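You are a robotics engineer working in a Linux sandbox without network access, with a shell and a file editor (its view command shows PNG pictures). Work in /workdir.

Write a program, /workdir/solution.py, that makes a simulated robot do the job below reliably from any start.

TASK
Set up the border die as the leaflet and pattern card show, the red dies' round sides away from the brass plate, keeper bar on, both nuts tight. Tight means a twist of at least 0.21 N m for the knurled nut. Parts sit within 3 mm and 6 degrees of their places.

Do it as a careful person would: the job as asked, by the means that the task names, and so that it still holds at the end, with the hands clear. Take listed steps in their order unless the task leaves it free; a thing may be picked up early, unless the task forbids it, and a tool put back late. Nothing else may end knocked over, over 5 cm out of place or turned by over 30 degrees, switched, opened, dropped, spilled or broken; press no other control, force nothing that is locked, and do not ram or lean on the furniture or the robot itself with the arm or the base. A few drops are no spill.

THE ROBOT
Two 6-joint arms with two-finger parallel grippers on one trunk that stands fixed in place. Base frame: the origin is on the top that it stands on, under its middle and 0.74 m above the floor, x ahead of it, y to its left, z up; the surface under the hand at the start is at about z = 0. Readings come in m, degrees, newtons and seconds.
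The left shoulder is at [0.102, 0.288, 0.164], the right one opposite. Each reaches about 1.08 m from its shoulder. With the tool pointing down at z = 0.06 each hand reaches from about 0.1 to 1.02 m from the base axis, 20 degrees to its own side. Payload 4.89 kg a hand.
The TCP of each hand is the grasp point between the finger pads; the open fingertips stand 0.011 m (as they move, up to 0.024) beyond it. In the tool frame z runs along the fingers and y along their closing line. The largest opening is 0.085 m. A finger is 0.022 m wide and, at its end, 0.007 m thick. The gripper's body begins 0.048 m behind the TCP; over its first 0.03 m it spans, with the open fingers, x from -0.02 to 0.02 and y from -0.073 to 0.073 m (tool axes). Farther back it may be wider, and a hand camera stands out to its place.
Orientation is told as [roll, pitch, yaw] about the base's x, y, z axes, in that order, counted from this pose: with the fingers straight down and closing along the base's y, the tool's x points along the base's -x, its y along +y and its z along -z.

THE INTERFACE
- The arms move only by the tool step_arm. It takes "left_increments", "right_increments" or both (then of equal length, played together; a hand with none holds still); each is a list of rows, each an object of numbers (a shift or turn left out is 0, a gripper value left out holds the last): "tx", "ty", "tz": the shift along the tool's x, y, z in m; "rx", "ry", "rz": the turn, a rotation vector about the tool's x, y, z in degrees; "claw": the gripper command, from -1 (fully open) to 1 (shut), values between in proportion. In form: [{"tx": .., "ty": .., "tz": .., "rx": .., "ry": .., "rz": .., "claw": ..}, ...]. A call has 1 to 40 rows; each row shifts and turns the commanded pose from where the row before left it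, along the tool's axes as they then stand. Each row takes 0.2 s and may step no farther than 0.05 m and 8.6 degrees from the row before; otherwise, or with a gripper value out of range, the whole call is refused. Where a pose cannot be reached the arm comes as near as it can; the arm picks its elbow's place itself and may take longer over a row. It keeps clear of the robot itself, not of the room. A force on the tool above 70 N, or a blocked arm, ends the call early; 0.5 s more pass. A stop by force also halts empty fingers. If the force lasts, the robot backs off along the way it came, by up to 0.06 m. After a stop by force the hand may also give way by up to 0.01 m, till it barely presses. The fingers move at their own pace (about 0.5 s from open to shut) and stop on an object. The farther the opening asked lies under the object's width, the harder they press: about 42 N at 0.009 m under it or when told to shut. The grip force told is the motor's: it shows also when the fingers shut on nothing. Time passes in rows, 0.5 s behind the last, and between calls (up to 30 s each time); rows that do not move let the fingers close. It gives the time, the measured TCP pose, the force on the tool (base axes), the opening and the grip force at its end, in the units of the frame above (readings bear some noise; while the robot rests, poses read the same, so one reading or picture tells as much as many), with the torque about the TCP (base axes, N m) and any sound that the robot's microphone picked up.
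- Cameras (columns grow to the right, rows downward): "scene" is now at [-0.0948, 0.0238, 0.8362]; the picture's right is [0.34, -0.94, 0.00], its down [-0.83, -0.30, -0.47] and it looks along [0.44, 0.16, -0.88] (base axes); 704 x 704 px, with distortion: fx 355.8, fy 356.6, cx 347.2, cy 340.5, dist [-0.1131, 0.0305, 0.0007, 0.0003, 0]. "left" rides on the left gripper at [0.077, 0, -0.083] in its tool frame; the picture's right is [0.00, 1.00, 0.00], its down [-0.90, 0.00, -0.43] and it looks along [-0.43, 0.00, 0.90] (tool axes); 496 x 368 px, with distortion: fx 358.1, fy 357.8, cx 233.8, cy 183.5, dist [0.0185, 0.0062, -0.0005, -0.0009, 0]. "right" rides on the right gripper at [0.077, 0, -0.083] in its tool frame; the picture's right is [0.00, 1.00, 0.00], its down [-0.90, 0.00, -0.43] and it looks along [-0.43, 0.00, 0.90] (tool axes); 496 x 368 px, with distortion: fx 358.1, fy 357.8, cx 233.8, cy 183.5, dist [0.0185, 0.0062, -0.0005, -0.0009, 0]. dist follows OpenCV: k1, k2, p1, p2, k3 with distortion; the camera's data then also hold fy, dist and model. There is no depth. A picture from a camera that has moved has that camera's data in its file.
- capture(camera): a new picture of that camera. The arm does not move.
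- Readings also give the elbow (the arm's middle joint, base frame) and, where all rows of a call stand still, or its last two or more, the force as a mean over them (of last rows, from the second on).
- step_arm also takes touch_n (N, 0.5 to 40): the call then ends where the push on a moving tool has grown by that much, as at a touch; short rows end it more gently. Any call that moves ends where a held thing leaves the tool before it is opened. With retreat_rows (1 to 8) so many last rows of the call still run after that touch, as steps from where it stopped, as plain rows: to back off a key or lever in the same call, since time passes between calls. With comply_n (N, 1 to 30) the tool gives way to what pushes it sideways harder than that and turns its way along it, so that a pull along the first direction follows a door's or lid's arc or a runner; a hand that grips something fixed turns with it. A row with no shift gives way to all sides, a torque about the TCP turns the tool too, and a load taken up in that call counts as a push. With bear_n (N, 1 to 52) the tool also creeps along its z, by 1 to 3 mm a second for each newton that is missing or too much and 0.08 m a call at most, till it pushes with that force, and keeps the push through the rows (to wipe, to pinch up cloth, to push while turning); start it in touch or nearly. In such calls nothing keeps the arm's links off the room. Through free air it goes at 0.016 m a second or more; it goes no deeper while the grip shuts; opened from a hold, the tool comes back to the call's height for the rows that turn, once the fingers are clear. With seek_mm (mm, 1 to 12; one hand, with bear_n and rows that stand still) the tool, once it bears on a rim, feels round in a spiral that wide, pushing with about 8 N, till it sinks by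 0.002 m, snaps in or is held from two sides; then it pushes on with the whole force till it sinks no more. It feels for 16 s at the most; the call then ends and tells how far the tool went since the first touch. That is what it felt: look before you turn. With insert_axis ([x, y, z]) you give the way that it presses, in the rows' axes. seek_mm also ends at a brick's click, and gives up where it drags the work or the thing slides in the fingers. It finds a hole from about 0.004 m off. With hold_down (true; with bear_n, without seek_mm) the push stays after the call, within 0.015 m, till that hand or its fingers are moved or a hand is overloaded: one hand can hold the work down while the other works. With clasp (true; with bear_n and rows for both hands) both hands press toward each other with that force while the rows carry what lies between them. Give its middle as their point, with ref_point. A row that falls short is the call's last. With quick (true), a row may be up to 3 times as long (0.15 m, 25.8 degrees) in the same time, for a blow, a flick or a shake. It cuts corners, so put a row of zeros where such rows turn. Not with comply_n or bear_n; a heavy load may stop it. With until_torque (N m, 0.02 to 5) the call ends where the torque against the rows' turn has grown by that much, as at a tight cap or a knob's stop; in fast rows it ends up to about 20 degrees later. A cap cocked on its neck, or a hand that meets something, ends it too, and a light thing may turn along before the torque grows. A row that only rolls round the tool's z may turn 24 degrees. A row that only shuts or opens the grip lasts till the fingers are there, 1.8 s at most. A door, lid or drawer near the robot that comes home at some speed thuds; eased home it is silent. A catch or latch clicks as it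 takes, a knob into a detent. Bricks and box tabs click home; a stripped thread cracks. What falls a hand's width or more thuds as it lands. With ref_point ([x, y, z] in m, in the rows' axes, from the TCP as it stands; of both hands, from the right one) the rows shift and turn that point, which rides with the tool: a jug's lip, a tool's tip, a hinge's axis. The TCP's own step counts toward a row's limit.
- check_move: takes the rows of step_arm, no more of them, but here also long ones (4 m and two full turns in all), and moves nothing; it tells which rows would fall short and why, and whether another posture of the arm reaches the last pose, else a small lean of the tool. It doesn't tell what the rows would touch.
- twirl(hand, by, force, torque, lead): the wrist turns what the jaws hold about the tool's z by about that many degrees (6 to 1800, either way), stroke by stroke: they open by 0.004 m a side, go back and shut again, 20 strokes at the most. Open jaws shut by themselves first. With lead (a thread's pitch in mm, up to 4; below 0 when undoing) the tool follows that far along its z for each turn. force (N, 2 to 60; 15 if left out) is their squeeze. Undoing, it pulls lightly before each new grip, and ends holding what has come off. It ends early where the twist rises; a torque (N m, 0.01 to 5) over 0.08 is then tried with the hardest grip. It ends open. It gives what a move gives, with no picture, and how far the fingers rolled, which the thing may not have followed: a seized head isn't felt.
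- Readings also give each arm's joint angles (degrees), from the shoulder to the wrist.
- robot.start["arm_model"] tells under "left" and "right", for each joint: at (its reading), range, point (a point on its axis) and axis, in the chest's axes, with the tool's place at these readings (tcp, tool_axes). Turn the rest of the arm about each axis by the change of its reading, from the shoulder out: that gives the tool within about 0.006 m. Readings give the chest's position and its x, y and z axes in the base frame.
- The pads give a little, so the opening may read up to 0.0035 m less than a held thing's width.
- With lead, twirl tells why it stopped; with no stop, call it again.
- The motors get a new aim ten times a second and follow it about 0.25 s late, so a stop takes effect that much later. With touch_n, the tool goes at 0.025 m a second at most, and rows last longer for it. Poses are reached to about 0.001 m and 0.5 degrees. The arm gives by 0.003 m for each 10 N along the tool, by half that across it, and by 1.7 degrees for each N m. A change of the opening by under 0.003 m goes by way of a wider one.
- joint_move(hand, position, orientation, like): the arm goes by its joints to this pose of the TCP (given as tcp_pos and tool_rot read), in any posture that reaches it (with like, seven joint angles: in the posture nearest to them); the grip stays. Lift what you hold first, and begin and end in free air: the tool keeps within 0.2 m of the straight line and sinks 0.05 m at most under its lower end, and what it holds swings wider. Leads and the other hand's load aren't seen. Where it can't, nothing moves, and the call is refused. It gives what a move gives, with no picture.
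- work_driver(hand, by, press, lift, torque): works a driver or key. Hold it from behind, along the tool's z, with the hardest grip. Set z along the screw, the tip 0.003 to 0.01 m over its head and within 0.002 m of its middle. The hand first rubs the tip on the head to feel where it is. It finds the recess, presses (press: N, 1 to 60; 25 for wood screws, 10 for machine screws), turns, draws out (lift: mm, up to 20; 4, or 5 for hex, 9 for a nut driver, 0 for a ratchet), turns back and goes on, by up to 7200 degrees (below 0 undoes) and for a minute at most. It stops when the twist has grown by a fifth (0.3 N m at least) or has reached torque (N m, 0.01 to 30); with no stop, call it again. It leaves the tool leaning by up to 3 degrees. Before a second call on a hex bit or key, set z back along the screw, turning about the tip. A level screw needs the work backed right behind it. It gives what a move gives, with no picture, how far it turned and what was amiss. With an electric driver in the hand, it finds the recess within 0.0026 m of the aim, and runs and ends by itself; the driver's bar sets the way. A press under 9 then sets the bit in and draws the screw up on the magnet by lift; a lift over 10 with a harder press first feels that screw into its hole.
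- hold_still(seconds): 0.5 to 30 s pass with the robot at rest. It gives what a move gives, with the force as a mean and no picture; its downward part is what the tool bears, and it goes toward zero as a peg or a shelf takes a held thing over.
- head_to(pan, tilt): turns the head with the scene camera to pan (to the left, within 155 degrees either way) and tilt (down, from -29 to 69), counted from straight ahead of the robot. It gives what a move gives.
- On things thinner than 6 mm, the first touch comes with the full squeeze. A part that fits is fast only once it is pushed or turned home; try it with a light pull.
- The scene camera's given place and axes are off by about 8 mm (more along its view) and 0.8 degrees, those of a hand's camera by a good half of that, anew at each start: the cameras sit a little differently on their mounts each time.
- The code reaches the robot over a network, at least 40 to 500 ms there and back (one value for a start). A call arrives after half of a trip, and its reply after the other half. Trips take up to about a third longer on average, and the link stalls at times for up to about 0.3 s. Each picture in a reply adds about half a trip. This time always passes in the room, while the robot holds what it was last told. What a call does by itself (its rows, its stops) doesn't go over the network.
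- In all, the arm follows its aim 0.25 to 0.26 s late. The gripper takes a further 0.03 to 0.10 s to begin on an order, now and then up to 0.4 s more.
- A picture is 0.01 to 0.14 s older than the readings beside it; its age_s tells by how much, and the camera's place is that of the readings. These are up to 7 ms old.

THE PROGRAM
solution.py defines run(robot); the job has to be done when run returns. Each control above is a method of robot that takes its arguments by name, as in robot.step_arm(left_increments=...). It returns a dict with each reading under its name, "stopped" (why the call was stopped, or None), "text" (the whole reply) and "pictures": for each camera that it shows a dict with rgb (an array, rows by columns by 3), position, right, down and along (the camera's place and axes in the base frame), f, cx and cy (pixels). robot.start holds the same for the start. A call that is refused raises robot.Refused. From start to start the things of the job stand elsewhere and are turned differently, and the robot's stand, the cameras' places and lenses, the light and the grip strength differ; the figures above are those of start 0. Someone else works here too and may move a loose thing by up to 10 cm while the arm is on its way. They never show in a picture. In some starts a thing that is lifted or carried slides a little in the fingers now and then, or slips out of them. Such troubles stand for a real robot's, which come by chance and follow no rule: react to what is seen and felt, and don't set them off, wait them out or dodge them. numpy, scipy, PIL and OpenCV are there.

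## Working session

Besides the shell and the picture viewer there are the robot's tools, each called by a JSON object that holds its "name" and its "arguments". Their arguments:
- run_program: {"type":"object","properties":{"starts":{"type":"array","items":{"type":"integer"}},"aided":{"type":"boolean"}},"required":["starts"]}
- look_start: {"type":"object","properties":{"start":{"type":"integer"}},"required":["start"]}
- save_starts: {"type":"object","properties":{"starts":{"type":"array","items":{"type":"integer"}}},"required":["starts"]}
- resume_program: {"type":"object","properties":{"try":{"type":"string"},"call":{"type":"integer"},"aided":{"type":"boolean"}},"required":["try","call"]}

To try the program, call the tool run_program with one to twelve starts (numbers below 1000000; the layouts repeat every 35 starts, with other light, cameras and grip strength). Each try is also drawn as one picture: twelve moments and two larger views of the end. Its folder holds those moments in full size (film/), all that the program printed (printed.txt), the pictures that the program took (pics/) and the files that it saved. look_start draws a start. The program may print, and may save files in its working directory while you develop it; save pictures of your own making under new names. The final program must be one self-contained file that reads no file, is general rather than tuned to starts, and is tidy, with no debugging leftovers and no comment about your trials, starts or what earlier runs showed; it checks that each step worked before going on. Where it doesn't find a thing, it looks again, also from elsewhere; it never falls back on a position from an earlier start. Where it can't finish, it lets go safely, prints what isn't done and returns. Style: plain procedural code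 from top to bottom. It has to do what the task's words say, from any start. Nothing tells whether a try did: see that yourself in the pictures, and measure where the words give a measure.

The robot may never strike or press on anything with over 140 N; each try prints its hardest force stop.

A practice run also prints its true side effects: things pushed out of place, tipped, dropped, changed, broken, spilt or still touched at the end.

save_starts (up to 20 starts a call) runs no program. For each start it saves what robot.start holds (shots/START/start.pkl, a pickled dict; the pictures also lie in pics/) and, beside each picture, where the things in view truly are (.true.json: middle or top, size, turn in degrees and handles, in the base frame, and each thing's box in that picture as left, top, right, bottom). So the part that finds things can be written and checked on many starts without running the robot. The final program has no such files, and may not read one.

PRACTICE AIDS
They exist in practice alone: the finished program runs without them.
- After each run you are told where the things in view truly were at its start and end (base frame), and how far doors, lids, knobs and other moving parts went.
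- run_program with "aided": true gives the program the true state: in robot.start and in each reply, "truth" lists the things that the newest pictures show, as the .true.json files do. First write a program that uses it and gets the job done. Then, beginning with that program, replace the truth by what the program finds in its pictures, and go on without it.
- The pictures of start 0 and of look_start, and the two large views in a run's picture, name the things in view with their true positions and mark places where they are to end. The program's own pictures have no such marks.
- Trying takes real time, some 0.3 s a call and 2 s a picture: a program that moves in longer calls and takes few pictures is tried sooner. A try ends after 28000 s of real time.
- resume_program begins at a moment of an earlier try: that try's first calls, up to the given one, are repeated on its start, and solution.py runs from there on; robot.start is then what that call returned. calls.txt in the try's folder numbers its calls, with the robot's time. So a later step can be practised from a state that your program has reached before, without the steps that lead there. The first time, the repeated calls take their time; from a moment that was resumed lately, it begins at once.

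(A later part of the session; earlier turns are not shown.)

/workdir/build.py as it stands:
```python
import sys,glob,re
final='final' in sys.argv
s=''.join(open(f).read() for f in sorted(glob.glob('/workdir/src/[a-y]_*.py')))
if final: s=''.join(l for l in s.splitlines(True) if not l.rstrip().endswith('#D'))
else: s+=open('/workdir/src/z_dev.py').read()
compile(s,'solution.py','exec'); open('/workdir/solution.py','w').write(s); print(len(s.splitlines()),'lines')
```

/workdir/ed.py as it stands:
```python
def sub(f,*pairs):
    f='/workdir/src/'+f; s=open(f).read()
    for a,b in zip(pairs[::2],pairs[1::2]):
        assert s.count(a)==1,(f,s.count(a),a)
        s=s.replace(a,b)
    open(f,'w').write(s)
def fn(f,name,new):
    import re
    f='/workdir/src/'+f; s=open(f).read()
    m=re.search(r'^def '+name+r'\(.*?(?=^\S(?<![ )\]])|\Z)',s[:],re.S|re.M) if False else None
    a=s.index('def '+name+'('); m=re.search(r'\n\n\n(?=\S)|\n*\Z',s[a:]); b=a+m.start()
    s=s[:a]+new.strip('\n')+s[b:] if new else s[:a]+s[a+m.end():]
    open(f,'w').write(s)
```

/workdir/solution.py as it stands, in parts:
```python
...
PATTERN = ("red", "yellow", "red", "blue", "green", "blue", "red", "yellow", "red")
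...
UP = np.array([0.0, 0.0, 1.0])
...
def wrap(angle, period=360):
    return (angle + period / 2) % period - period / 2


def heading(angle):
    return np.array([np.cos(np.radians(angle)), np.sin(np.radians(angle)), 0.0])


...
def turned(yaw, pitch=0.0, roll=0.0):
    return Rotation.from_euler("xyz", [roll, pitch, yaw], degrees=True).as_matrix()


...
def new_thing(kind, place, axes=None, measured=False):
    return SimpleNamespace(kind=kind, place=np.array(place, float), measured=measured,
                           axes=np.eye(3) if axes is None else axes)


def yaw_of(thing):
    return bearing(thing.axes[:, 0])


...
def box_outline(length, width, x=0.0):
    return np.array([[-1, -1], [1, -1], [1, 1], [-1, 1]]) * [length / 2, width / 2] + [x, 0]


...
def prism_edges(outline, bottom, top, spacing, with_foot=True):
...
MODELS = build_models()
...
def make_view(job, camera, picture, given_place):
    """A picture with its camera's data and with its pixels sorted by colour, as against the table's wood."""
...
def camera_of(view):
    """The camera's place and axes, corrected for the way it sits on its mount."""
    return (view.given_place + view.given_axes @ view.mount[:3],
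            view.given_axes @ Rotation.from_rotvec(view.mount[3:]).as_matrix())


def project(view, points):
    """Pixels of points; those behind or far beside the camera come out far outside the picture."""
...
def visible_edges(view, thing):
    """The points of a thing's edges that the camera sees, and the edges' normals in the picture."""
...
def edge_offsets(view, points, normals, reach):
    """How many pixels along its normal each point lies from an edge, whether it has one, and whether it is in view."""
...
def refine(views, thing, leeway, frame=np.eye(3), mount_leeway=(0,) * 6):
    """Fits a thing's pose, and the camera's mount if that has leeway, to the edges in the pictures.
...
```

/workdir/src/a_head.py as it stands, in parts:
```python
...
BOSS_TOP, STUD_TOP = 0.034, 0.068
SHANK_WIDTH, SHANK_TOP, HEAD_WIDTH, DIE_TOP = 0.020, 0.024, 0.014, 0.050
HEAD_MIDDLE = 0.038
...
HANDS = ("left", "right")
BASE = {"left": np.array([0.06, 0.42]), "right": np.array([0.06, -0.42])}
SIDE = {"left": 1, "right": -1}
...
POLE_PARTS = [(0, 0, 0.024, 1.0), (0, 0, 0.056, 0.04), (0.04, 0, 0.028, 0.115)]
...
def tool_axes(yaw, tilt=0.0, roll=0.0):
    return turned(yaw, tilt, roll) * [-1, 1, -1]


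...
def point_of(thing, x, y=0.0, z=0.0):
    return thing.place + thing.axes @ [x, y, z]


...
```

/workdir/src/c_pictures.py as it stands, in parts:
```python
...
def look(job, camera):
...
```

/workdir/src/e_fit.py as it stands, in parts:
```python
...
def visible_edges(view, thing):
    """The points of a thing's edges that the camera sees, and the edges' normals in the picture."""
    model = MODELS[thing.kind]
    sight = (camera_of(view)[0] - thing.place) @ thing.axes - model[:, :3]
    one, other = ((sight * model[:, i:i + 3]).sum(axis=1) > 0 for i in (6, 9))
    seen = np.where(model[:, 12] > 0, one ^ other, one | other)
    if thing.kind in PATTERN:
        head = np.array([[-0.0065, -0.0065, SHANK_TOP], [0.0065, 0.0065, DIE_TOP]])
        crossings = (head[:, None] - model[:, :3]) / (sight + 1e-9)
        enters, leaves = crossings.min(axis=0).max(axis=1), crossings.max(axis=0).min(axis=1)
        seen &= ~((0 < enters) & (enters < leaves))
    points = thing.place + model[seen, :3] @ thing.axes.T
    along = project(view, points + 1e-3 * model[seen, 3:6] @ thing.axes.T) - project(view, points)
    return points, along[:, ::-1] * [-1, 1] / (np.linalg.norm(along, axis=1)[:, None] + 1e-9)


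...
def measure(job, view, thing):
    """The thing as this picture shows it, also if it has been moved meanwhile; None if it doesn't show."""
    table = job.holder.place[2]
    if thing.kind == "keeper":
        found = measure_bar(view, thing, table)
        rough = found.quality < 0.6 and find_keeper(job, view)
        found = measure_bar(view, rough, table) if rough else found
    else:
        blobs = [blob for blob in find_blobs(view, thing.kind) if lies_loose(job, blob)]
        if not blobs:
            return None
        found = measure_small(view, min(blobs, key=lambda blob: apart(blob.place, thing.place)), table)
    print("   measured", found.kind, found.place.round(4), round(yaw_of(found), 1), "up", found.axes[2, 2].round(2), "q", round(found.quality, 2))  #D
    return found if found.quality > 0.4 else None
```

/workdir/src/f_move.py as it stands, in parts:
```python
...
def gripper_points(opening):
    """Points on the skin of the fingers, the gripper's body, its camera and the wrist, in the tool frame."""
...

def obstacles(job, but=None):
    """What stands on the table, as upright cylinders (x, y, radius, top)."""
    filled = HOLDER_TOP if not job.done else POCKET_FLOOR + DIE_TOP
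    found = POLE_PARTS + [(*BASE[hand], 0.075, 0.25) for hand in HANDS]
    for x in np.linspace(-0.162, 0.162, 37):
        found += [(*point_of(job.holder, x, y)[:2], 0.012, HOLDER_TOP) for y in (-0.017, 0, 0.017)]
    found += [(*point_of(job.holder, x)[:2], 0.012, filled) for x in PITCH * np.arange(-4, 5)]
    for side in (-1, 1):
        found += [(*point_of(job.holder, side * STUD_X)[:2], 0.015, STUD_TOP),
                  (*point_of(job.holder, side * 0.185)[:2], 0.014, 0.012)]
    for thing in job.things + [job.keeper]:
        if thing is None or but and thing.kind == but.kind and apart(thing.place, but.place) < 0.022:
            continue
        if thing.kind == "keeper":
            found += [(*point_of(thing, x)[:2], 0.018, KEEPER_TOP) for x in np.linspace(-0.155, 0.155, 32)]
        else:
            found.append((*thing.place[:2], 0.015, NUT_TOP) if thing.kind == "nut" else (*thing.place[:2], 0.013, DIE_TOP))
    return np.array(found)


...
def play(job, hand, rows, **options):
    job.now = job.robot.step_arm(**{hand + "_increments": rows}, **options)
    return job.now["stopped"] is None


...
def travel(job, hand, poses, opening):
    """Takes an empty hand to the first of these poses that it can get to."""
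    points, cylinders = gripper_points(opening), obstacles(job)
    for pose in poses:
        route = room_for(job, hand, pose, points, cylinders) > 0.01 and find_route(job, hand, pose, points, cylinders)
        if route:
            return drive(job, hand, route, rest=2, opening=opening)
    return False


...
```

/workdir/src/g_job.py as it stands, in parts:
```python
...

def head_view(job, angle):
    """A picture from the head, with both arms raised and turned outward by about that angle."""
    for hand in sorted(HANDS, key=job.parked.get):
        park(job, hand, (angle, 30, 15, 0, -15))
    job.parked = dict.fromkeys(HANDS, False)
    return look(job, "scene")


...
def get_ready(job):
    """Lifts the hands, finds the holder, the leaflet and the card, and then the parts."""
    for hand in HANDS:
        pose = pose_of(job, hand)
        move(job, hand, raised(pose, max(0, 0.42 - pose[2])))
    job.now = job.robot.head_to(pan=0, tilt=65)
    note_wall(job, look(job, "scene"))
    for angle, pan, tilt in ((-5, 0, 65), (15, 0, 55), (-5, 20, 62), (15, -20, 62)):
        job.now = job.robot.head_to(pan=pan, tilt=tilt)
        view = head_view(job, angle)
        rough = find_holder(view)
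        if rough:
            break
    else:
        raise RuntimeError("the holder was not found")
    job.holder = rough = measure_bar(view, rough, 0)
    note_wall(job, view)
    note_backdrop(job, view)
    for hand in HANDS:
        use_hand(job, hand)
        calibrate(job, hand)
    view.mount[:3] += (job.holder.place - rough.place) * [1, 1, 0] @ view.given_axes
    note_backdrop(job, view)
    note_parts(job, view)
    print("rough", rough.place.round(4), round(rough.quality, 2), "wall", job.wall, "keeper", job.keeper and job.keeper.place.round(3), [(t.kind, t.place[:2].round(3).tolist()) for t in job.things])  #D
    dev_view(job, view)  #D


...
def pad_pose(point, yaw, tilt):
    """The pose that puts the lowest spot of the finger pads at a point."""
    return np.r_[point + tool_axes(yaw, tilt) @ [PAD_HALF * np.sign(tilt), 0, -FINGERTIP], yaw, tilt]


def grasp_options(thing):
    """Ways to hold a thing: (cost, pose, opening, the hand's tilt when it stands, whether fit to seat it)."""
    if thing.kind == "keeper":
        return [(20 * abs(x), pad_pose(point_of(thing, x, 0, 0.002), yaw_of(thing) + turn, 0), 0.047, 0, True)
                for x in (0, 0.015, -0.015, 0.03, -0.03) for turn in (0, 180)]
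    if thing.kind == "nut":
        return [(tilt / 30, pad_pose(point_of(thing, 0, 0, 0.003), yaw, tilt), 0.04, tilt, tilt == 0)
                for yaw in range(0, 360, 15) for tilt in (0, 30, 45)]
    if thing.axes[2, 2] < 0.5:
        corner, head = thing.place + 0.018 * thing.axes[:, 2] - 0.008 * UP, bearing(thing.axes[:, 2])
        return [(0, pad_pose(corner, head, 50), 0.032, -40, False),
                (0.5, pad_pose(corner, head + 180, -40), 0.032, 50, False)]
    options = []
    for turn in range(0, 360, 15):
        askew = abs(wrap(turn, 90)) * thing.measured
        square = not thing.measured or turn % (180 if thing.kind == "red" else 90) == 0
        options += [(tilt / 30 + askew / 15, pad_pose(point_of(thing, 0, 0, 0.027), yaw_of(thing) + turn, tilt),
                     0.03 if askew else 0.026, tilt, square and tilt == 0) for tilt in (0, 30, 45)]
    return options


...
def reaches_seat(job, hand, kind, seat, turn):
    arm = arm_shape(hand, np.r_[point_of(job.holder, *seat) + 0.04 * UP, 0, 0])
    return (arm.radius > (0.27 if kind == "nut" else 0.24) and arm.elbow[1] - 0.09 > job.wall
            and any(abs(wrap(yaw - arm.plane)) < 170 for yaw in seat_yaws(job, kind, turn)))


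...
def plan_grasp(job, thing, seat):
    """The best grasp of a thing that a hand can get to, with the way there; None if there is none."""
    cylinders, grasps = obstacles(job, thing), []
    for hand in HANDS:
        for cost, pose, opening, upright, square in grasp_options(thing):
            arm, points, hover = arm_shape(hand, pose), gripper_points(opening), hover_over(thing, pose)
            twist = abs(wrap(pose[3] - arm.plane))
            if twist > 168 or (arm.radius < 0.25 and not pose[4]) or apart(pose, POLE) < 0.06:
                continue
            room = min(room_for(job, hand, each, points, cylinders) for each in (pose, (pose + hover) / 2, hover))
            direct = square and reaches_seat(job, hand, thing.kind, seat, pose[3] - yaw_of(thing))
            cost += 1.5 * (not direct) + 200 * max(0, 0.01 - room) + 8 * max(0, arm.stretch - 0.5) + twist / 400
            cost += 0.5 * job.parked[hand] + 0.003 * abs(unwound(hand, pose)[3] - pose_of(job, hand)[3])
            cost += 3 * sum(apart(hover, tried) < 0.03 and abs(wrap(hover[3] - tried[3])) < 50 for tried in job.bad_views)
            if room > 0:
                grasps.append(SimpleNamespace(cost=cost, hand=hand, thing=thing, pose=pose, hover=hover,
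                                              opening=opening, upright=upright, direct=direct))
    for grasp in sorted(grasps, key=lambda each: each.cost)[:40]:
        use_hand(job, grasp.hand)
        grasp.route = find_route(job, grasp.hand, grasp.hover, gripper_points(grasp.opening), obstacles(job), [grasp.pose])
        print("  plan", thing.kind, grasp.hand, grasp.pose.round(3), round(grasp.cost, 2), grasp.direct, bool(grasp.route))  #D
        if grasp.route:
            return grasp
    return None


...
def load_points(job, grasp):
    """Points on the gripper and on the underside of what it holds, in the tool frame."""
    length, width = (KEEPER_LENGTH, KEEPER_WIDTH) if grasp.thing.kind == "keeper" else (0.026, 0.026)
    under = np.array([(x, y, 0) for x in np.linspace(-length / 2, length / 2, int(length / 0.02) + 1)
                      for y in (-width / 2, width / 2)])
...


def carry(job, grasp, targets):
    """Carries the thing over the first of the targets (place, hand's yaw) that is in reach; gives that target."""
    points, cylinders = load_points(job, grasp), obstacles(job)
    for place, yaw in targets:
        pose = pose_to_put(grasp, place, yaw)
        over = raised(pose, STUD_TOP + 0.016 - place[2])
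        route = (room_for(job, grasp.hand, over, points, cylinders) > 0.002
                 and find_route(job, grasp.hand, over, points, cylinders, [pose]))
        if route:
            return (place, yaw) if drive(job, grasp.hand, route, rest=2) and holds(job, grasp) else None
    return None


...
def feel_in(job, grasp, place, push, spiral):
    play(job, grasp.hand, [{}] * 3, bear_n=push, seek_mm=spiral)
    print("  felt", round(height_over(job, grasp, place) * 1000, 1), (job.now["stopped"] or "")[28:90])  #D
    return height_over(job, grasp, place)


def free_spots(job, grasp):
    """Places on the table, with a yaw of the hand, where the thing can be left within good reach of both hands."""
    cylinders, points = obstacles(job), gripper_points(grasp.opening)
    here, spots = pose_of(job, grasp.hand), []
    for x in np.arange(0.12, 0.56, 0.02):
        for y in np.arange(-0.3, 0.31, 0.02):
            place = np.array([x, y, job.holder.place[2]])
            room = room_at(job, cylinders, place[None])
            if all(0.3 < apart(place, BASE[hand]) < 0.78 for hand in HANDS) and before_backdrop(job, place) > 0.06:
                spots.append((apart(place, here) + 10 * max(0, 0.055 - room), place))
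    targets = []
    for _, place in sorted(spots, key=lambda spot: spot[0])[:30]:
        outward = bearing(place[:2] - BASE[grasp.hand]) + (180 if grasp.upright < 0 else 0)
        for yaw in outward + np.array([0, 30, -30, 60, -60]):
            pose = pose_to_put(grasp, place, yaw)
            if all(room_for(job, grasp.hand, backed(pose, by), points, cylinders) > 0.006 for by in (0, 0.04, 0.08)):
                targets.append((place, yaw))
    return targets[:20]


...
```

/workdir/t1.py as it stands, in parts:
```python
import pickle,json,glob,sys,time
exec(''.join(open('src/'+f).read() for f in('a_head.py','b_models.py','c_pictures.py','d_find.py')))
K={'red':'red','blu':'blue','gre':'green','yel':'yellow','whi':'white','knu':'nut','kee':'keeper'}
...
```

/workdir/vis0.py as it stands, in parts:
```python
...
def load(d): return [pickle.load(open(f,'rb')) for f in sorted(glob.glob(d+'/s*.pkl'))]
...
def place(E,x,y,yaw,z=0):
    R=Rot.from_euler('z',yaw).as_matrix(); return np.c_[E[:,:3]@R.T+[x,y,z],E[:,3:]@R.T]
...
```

View /workdir/v/a.png

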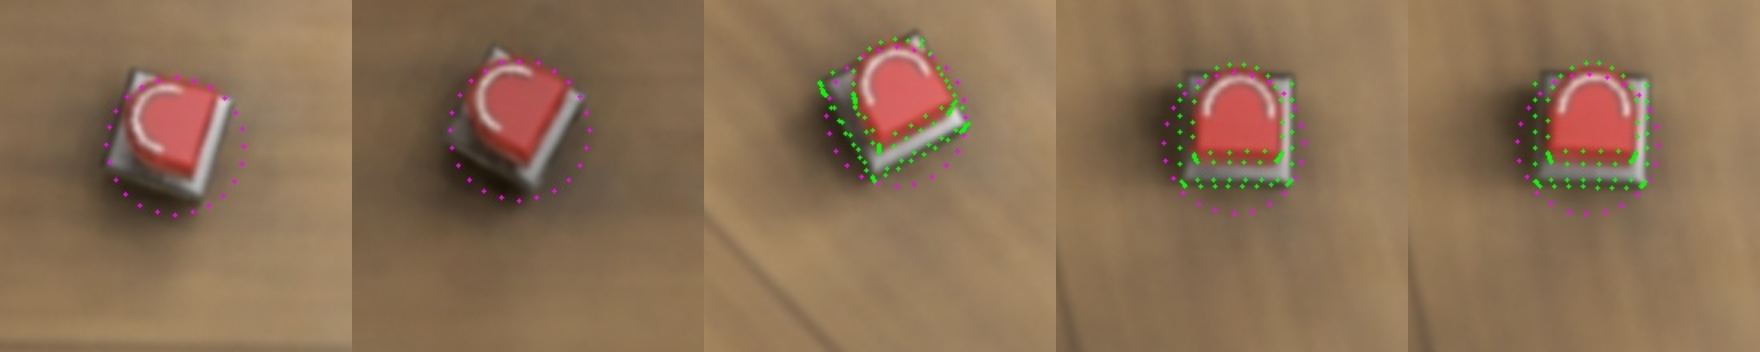

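```bash
cd /workdir && cat > devlib.py <<'E'
import pickle,glob
import solution as S
from solution import *
def loadv(f,mount=None,job=None):
    v=pickle.load(open(f,'rb')); job=job or SimpleNamespace(wood_colour={})
    job.mount={v['camera']:v['mount'].copy() if mount is None else mount}; job.holder=v['holder']; job.wall=v['wall']; job.backdrop=v['backdrop']; job.keeper=None; job.things=[]; job.now=v['now']
    view=make_view(job,v['camera'],v['pic'],v['place']); view.clear=np.unpackbits(v['clear'])[:view.light.size].reshape(view.light.shape).astype(np.float32); view.truth=v['truth']; view.job=job; view.rgb=v['pic']['rgb']
    return view
KIND={'red':'red','blu':'blue','gre':'green','yel':'yellow','whi':'white','knu':'nut','kee':'keeper'}
E
cat > t5.py <<'E'
from devlib import *
import sys
obs={}
for f in sorted(glob.glob('runs/010_start1/v*.pkl')+glob.glob('runs/011_start1/v*.pkl')):
    v=loadv(f)
    if v.camera=='scene' or not v.mount.any(): continue
    for t in v.truth:
        k=KIND.get(t['name'][:3]); c=np.array(t['centre'])
        if k in PATTERN and abs(c[2]-.025)<.001 and np.linalg.norm(camera_of(v)[0]-c)<.24:
            u=project(v,c)[0]
            if 60<u[0]<430 and 40<u[1]<260: obs.setdefault((k,*c[:2],t['yaw']),[]).append(v)
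def models(q):
    sw,st,hw,ht,lw,lt=q; half=hw/2
    dee=np.array([[-half,-half],[half,-half]]+[heading(a)[:2]*half for a in range(0,181,18)])
    sh=prism_edges(box_outline(sw,sw),0,st,.00301)
    for k in PATTERN: MODELS[k]=np.array(sh+prism_edges(dee if k=='red' else box_outline(hw,hw),lt,ht,.00301))
q=np.array([.02,.0235,.014,.0495,.014,.0245])
dies=[(new_thing(k[0],[k[1],k[2],-.0004],turned(k[3])),V) for k,V in obs.items()]; print([len(V) for d,V in dies])
for it in range(6):
    models(q); J=[];r=[];Q=[]
    for d,V in dies:
        refine(V,d,(.01,.01,0,0,0,.2)); Q.append(round(d.quality,2))
        for v in V:
            models(q); P,n=visible_edges(v,d); o,ok,_=edge_offsets(v,P,n,2.5); cols=[]
            for k in range(6):
                qq=q.copy(); qq[k]+=1e-8; models(qq); P2,_=visible_edges(v,d); cols.append(((project(v,P2)-project(v,P))*n).sum(1)/1e-8)
            J.append(np.array(cols).T[ok]); r.append(o[ok])
        models(q)
    J=np.vstack(J); r=np.concatenate(r)
    q=q+least_squares(lambda x:np.r_[J@x-r,x*100],np.zeros(6),loss='cauchy',f_scale=.5,x_scale=1e-3).x; print((q*1e3).round(2),np.median(abs(r)).round(2),Q)
for (k,V),(d,_) in zip(obs.items(),dies): print(k[0],((d.place[:2]-k[1:3])*1e3).round(1),round(wrap(yaw_of(d)-k[3]),1),end='; ')
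T=[]
for d,V in dies:
    for v in V[:2]:
        u=project(v,d.place+.025*UP)[0]; im=cv2.resize(cv2.getRectSubPix(v.rgb[:,:,::-1].copy(),(100,100),tuple(map(float,u))),(300,300),interpolation=cv2.INTER_CUBIC); im=np.clip(im*1.3,0,255).astype(np.uint8)
        for p in project(v,visible_edges(v,d)[0]): cv2.circle(im,tuple(((p-u+50)*3).astype(int).tolist()),1,(0,255,0),-1)
        T.append(im)
T=T[:15]; cv2.imwrite('v/a.png',np.vstack([np.hstack(T[i:i+5]) for i in range(0,len(T)-4,5)]))
E
python t5.py
```

```text
[4, 6, 2, 8, 4, 4, 4, 11, 4]
[19.76 23.74 13.89 49.8  14.   24.21] 0.34 [0.66, 0.57, 0.73, 0.6, 0.64, 0.65, 0.66, 0.56, 0.4]
[19.71 23.82 13.86 49.91 14.   24.27] 0.34 [0.66, 0.62, 0.74, 0.62, 0.62, 0.68, 0.68, 0.58, 0.46]
[19.69 23.84 13.85 49.98 14.   24.3 ] 0.35 [0.69, 0.61, 0.74, 0.62, 0.64, 0.69, 0.64, 0.58, 0.44]
[19.69 23.86 13.84 50.   14.   24.35] 0.35 [0.68, 0.62, 0.71, 0.63, 0.67, 0.7, 0.66, 0.56, 0.42]
[19.68 23.88 13.84 50.   14.   24.35] 0.35 [0.66, 0.61, 0.72, 0.62, 0.66, 0.7, 0.64, 0.56, 0.42]
[19.68 23.87 13.84 50.01 14.   24.34] 0.34 [0.67, 0.62, 0.72, 0.63, 0.65, 0.69, 0.66, 0.56, 0.43]
green [ 0.  -0.2] 0.4; yellow [-0.  -0.4] -0.5; blue [-0.2  0.5] 0.4; red [ 0.4 -0.4] 0.7; blue [-0.3 -0.3] -0.6; yellow [ 0.  -0.7] -0.2; red [-0.4 -0.2] 0.5; red [ 0.3 -0. ] 1.7; red [0.  0.2] 2.7; 
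```

View /workdir/v/a.png

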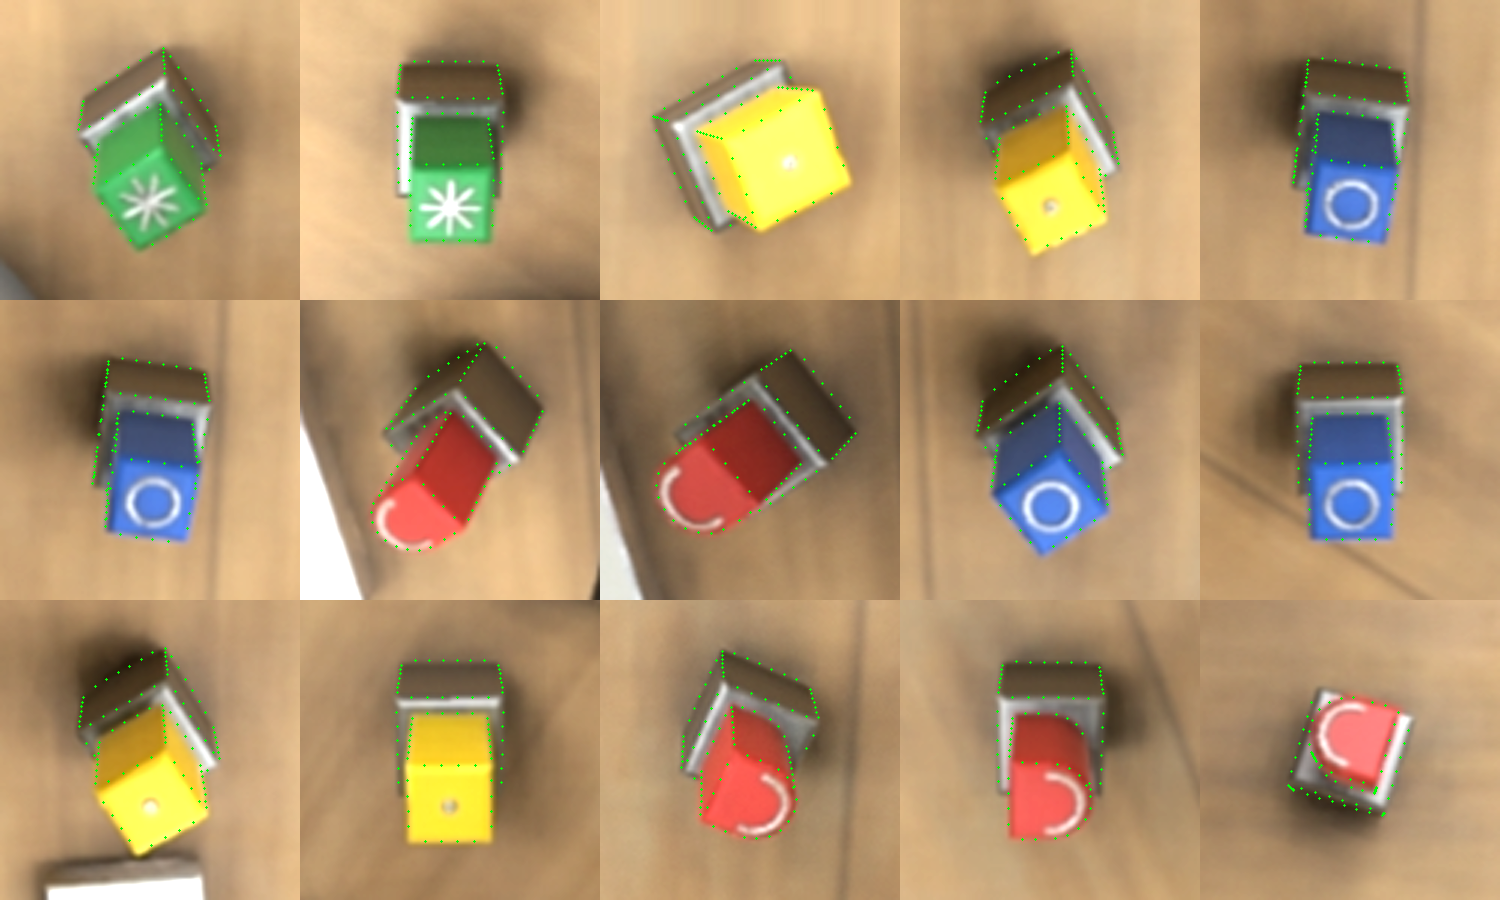

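```bash
cd /workdir && python - <<'E'
from ed import *
sub('a_head.py','= 0.020, 0.024, 0.014, 0.050','= 0.0197, 0.024, 0.0138, 0.050')
sub('e_fit.py','''    return points, along[:, ::-1] * [-1, 1] / (np.linalg.norm(along, axis=1)[:, None] + 1e-9)
''','''    length = np.linalg.norm(along, axis=1)
    keep = length > 0.25 * np.median(length)
    return points[keep], along[keep, ::-1] * [-1, 1] / length[keep, None]
''','found.quality > 0.4 else','found.quality > (0.42 if thing.kind == "keeper" else 0.3) else')
fn('f_move.py','park','''
def park(job, hand, outward=-5):
    """Stands an arm upright over its base, out of the other arm's way and out of the head's view."""
    poses = [np.r_[BASE[hand] + 0.3 * heading(SIDE[hand] * (angle - 26))[:2], 0.62, SIDE[hand] * angle, 0]
             for angle in (outward, 20, -5, -20)]
    job.parked[hand] = travel(job, hand, poses, 0.05)
''')
fn('g_job.py','head_view','''
def head_view(job, outward):
    """A picture from the head, with both arms upright and turned outward by about that angle."""
    for hand in sorted(HANDS, key=job.parked.get):
        park(job, hand, outward)
    job.parked = dict.fromkeys(HANDS, outward < 0)
    return look(job, "scene")
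''')
sub('f_move.py','def obstacles(job, but=None):\n    """What stands on the table, as upright cylinders (x, y, radius, top)."""','def obstacles(job, hand, but=None):\n    """What is in a hand\'s way, as upright cylinders (x, y, radius, top); the other arm counts as parked."""',
'''    found = POLE_PARTS + [(*BASE[hand], 0.075, 0.25) for hand in HANDS]
''','''    other = BASE[HANDS[hand == "left"]]
    found = POLE_PARTS + [(*BASE[hand], 0.075, 0.25), (*other, 0.075, 1.0), (*other * [0.8, 0.67], 0.07, 1.0)]
''','gripper_points(opening), obstacles(job)','gripper_points(opening), obstacles(job, hand)')
sub('g_job.py','''    cylinders, grasps = obstacles(job, thing), []
    for hand in HANDS:
''','''    grasps = []
    for hand in HANDS:
        cylinders = obstacles(job, hand, thing)
''','gripper_points(grasp.opening), obstacles(job), [grasp.pose]','gripper_points(grasp.opening), obstacles(job, grasp.hand), [grasp.pose]',
'load_points(job, grasp), obstacles(job)','load_points(job, grasp), obstacles(job, grasp.hand)','cylinders, points = obstacles(job), gripper','cylinders, points = obstacles(job, grasp.hand), gripper',
'''        return [(20 * abs(x), pad_pose(point_of(thing, x, 0, 0.002), yaw_of(thing) + turn, 0), 0.047, 0, True)
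                for x in (0, 0.015, -0.015, 0.03, -0.03) for turn in (0, 180)]''','''        return [(20 * abs(x) + tilt / 10, pad_pose(point_of(thing, x, 0, 0.002), yaw_of(thing) + turn, tilt), 0.047,
                 tilt, True) for x in (0, 0.015, -0.015, 0.03, -0.03) for turn in (0, 180) for tilt in (0, 20, 30)]''',
'(arm.radius > (0.27 if kind == "nut" else 0.24) and','(arm.radius > 0.235 and',
'cost += 0.5 * job.parked[hand] +','cost += (2 if thing.measured else 0.5) * job.parked[hand] +',
'''    play(job, grasp.hand, [{}] * 3, bear_n=push, seek_mm=spiral)''','''    down = -UP @ tool_axes(0, grasp.upright)
    play(job, grasp.hand, [{}] * 3, bear_n=push, seek_mm=spiral, insert_axis=down.tolist())''',
'''    for hand in sorted(HANDS, key=job.parked.get):
        park(job, hand)
''','''    for hand in HANDS:
        if not job.parked[hand]:
            park(job, hand)
''')
E
python build.py
```

```text
1294 lines
```

{"name": "run_program", "arguments": {"starts": [1], "aided": true}}

```text
start 1: the program ran to its end; ended at 436 s after 433 calls; force stops 0; side effects: none; picture: runs/012_start1/film.png
truly, at the start (base frame, m): red scale die middle [0.396, 0.064, 0.025], turned -57.0 degrees; yellow dot die middle [0.473, -0.252, 0.025], turned -148.0 degrees; red scale die middle [0.169, -0.047, 0.025], turned -114.0 degrees; blue ring die middle [0.206, 0.073, 0.025], turned -8.0 degrees; green star die middle [0.068, 0.07, 0.025], turned -56.0 degrees; blue ring die middle [0.347, -0.274, 0.025], turned -144.0 degrees; red scale die middle [0.15, -0.246, 0.025], turned 163.0 degrees; yellow dot die middle [0.11, 0.127, 0.025], turned 28.0 degrees; red scale die middle [0.279, -0.425, 0.025], turned 151.0 degrees; keeper bar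 middle [0.461, -0.05, 0.005], turned -84.0 degrees; knurled nut middle [0.409, 0.197, 0.007], turned 113.0 degrees; knurled nut middle [0.228, -0.172, 0.007], turned -139.0 degrees; die leaflet middle [0.634, 0.05, 0.133], turned -88.0 degrees; pattern card middle [0.48, -0.475, 0.05], turned -100.0 degrees; white line die middle [0.32, -0.32, 0.025], turned -96.0 degrees
truly, at the end (base frame, m): red scale die middle [0.325, 0.054, 0.035], turned -90.0 degrees; yellow dot die middle [0.325, -0.081, 0.035], turned -180.0 degrees; red scale die middle [0.325, -0.054, 0.035], turned -91.0 degrees; blue ring die middle [0.325, 0.027, 0.035], turned 0.0 degrees; green star die middle [0.325, 0.0, 0.035], turned -180.0 degrees; blue ring die middle [0.325, -0.027, 0.035], turned -90.0 degrees; red scale die middle [0.15, -0.246, 0.025], turned 163.0 degrees; yellow dot die middle [0.325, 0.081, 0.035], turned 0.0 degrees; red scale die middle [0.325, 0.108, 0.035], turned -90.0 degrees; keeper bar middle [0.461, -0.05, 0.005], turned -84.0 degrees; knurled nut middle [0.409, 0.197, 0.007], turned 113.0 degrees; knurled nut middle [0.228, -0.172, 0.007], turned -139.0 degrees
calls 433 cpu 28 ['Stopped, as the red die for pocket 9 was not found. Not done: red die for pocket 9, keeper']
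```

```bash
cd /workdir && cat > dv.sh <<'E'
#!/bin/bash
# dv.sh run pattern nlines
sed -n "/$2/,\$p" /workdir/runs/$1*/dev.txt | grep -v "stand/lie\|   arc" | cut -c1-${4:-150} | head -${3:-40}
E
chmod +x dv.sh; ./dv.sh 012 "pocket 1" 70 | awk '/plan.*False$/{n++; if(n>4) next} {print}'; grep check runs/012*/log.txt | sed 's/^[0-9]* //; s/row [0-9, ]*(//; s/; short.*//' | sort | uniq -c
```

```text
== red die for pocket 1 260.8
  plan red right [  0.152  -0.245   0.053 330.     30.   ] 2.74 False False
  plan red right [  0.152  -0.244   0.053 345.     30.   ] 2.77 False False
  plan red right [ 0.152 -0.243  0.053  0.    30.   ] 2.8 False True
   measured red [ 0.1498 -0.2457 -0.0005] 157.5 up 1.0 q 0.4
   vs truth #251 [-0.2  0.3 -0.5] yaw -5.5 tilt 0
  plan red right [  0.152  -0.247   0.053 337.49   30.   ] 2.62 False False
  plan red right [  0.151  -0.243   0.053 427.49   30.   ] 2.77 False True
   measured red [ 0.1491 -0.2432 -0.0005] 106.0 up 1.0 q 0.33
   vs truth #258 [-0.9  2.8 -0.5] yaw -57.0 tilt 0
  plan red right [  0.151  -0.243   0.053 376.018  30.   ] 2.66 False True
   measured red [ 0.1501 -0.2459 -0.0005] 158.3 up 1.0 q 0.42
   vs truth #261 [ 0.1  0.1 -0.5] yaw -4.7 tilt 0
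  plan red right [  0.152  -0.247   0.053 338.277  30.   ] 2.66 False False
  plan red right [  0.151  -0.244   0.053 428.277  30.   ] 2.73 False True
   measured red [ 0.1496 -0.2434 -0.0005] 101.0 up 1.0 q 0.43
   vs truth #268 [-0.4  2.6 -0.5] yaw -62.0 tilt 0
  plan red right [  0.152  -0.243   0.053 371.046  30.   ] 2.68 False True
   measured red [ 0.1502 -0.246  -0.0005] 157.2 up 1.0 q 0.33
   vs truth #271 [ 0.2 -0.  -0.5] yaw -5.8 tilt 0
  plan red right [ 0.282 -0.422  0.053  0.    30.   ] 2.59 False True
   measured red [ 0.279  -0.4247 -0.0005] 146.3 up 1.0 q 0.28
  plan red right [ 0.152 -0.245  0.053  0.    30.   ] 2.53 False True
   measured red [ 0.15   -0.2456 -0.0005] 156.5 up 1.0 q 0.37
   vs truth #277 [-0.   0.4 -0.5] yaw -6.5 tilt 0
  plan red right [  0.151  -0.243   0.053 426.479  30.   ] 2.77 False True
   measured red [ 0.1499 -0.243  -0.0005] 113.6 up 1.0 q 0.33
   vs truth #284 [-0.1  3.  -0.5] yaw -49.4 tilt 0
  plan red right [  0.152  -0.242   0.053 383.638  30.   ] 2.63 False True
   measured red [ 0.1509 -0.2447 -0.0005] 162.9 up 1.0 q 0.45
   vs truth #287 [ 0.9  1.3 -0.5] yaw -0.1 tilt 0
  plan red right [  0.152  -0.242   0.053 432.879  30.   ] 2.72 False True
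   measured red [ 0.1496 -0.2436 -0.0005] 101.8 up 1.0 q 0.31
   vs truth #294 [-0.4  2.4 -0.5] yaw -61.2 tilt 0
  plan red right [  0.152  -0.243   0.053 371.776  30.   ] 2.7 False True
   measured red [ 0.1507 -0.2463 -0.0005] 162.0 up 1.0 q 0.49
   vs truth #297 [ 0.7 -0.3 -0.5] yaw -1.0 tilt 0
  plan red right [  0.281  -0.425   0.053 315.     30.   ] 2.68 False True
   measured red [ 0.279  -0.4243 -0.0005] 156.7 up 1.0 q 0.4
   vs truth #300 [ 0.   0.7 -0.5] yaw 5.7 tilt 0
  plan red right [  0.28   -0.422   0.053 426.713  30.   ] 3.02 False True
   measured red [ 0.2794 -0.4249 -0.0005] 152.5 up 1.0 q 0.43
   vs truth #307 [ 0.4  0.1 -0.5] yaw 1.5 tilt 0
  plan red right [  0.281  -0.423   0.053 422.505  30.   ] 2.68 False True
  took 0.0139 [-0.0241  0.      0.0469] [-0.1, 0.9, 0.4]
  lowered 0.1 [ 1.3 -0.   0.1  0.1 -0.4] True [1.0, 0.4, -0.1]
  plan red right [ 0.38 -0.28  0.05 15.    0.  ] 0.06 True True
   measured red [ 0.3819 -0.2801 -0.0005] 112.9 up 1.0 q 0.77
   vs truth #328 [-0.1 -0.1 -0.5] yaw 0.9 tilt 0
  plan red right [  0.382  -0.28    0.05  292.899   0.   ] 0.42 True True
   measured red [ 0.3817 -0.2805 -0.0005] 111.6 up 1.0 q 0.66
   vs truth #331 [-0.3 -0.5 -0.5] yaw -0.4 tilt 0
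  plan red right [  0.382  -0.28    0.05  291.641   0.   ] 0.18 True True
  took 0.014 [0.0004 0.     0.0515] [-0.8, -0.4, 0.6]
  hold [ 0.7 -0.3 -1.8] [ 0.  -1.1 -0.1] q 0.68 0.014
   vs truth #346 [ 0.1 -1.3  1.3] yaw -0.2 tilt 1
  lowered 0.1 [-0.4 -0.5  0.1  0.2 -0.1] False [-1.1, 0.4, 5.4]
== red die for pocket 9 357.4
  plan red right [ 0.15  -0.242  0.053 90.    30.   ] 2.61 False True
   measured red [ 0.1503 -0.2462 -0.0005] 165.1 up 1.0 q 0.49
   vs truth #356 [ 0.3 -0.2 -0.5] yaw 2.1 tilt 0
  plan red right [  0.151  -0.244   0.053 435.139  30.   ] 2.63 False True
   measured red [ 0.1506 -0.2436 -0.0005] -159.7 up 1.0 q 0.38
   vs truth #359 [ 0.6  2.4 -0.5] yaw 37.3 tilt 0
  plan red right [ 0.153 -0.243  0.053 20.253 30.   ] 2.66 False True
   measured red [ 0.1508 -0.2453 -0.0005] 163.0 up 1.0 q 0.54
   vs truth #362 [ 0.8  0.7 -0.5] yaw 0.0 tilt 0
      1 check right hand would fall short: row 1: the arm would meet the robot's body
      2 check right hand would fall short: row 2: the arm would meet the robot's body
      3 check right hand would fall short: row 3: the arm would meet the robot's body
      7 check right hand would fall short: row 4: the arm would meet the robot's body
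      4 check right hand would fall short: row 5: the arm would meet the robot's body
      5 check right hand would fall short: row 6: the arm would meet the robot's body
     10 check right hand would fall short: row 7: the arm would meet the robot's body
```

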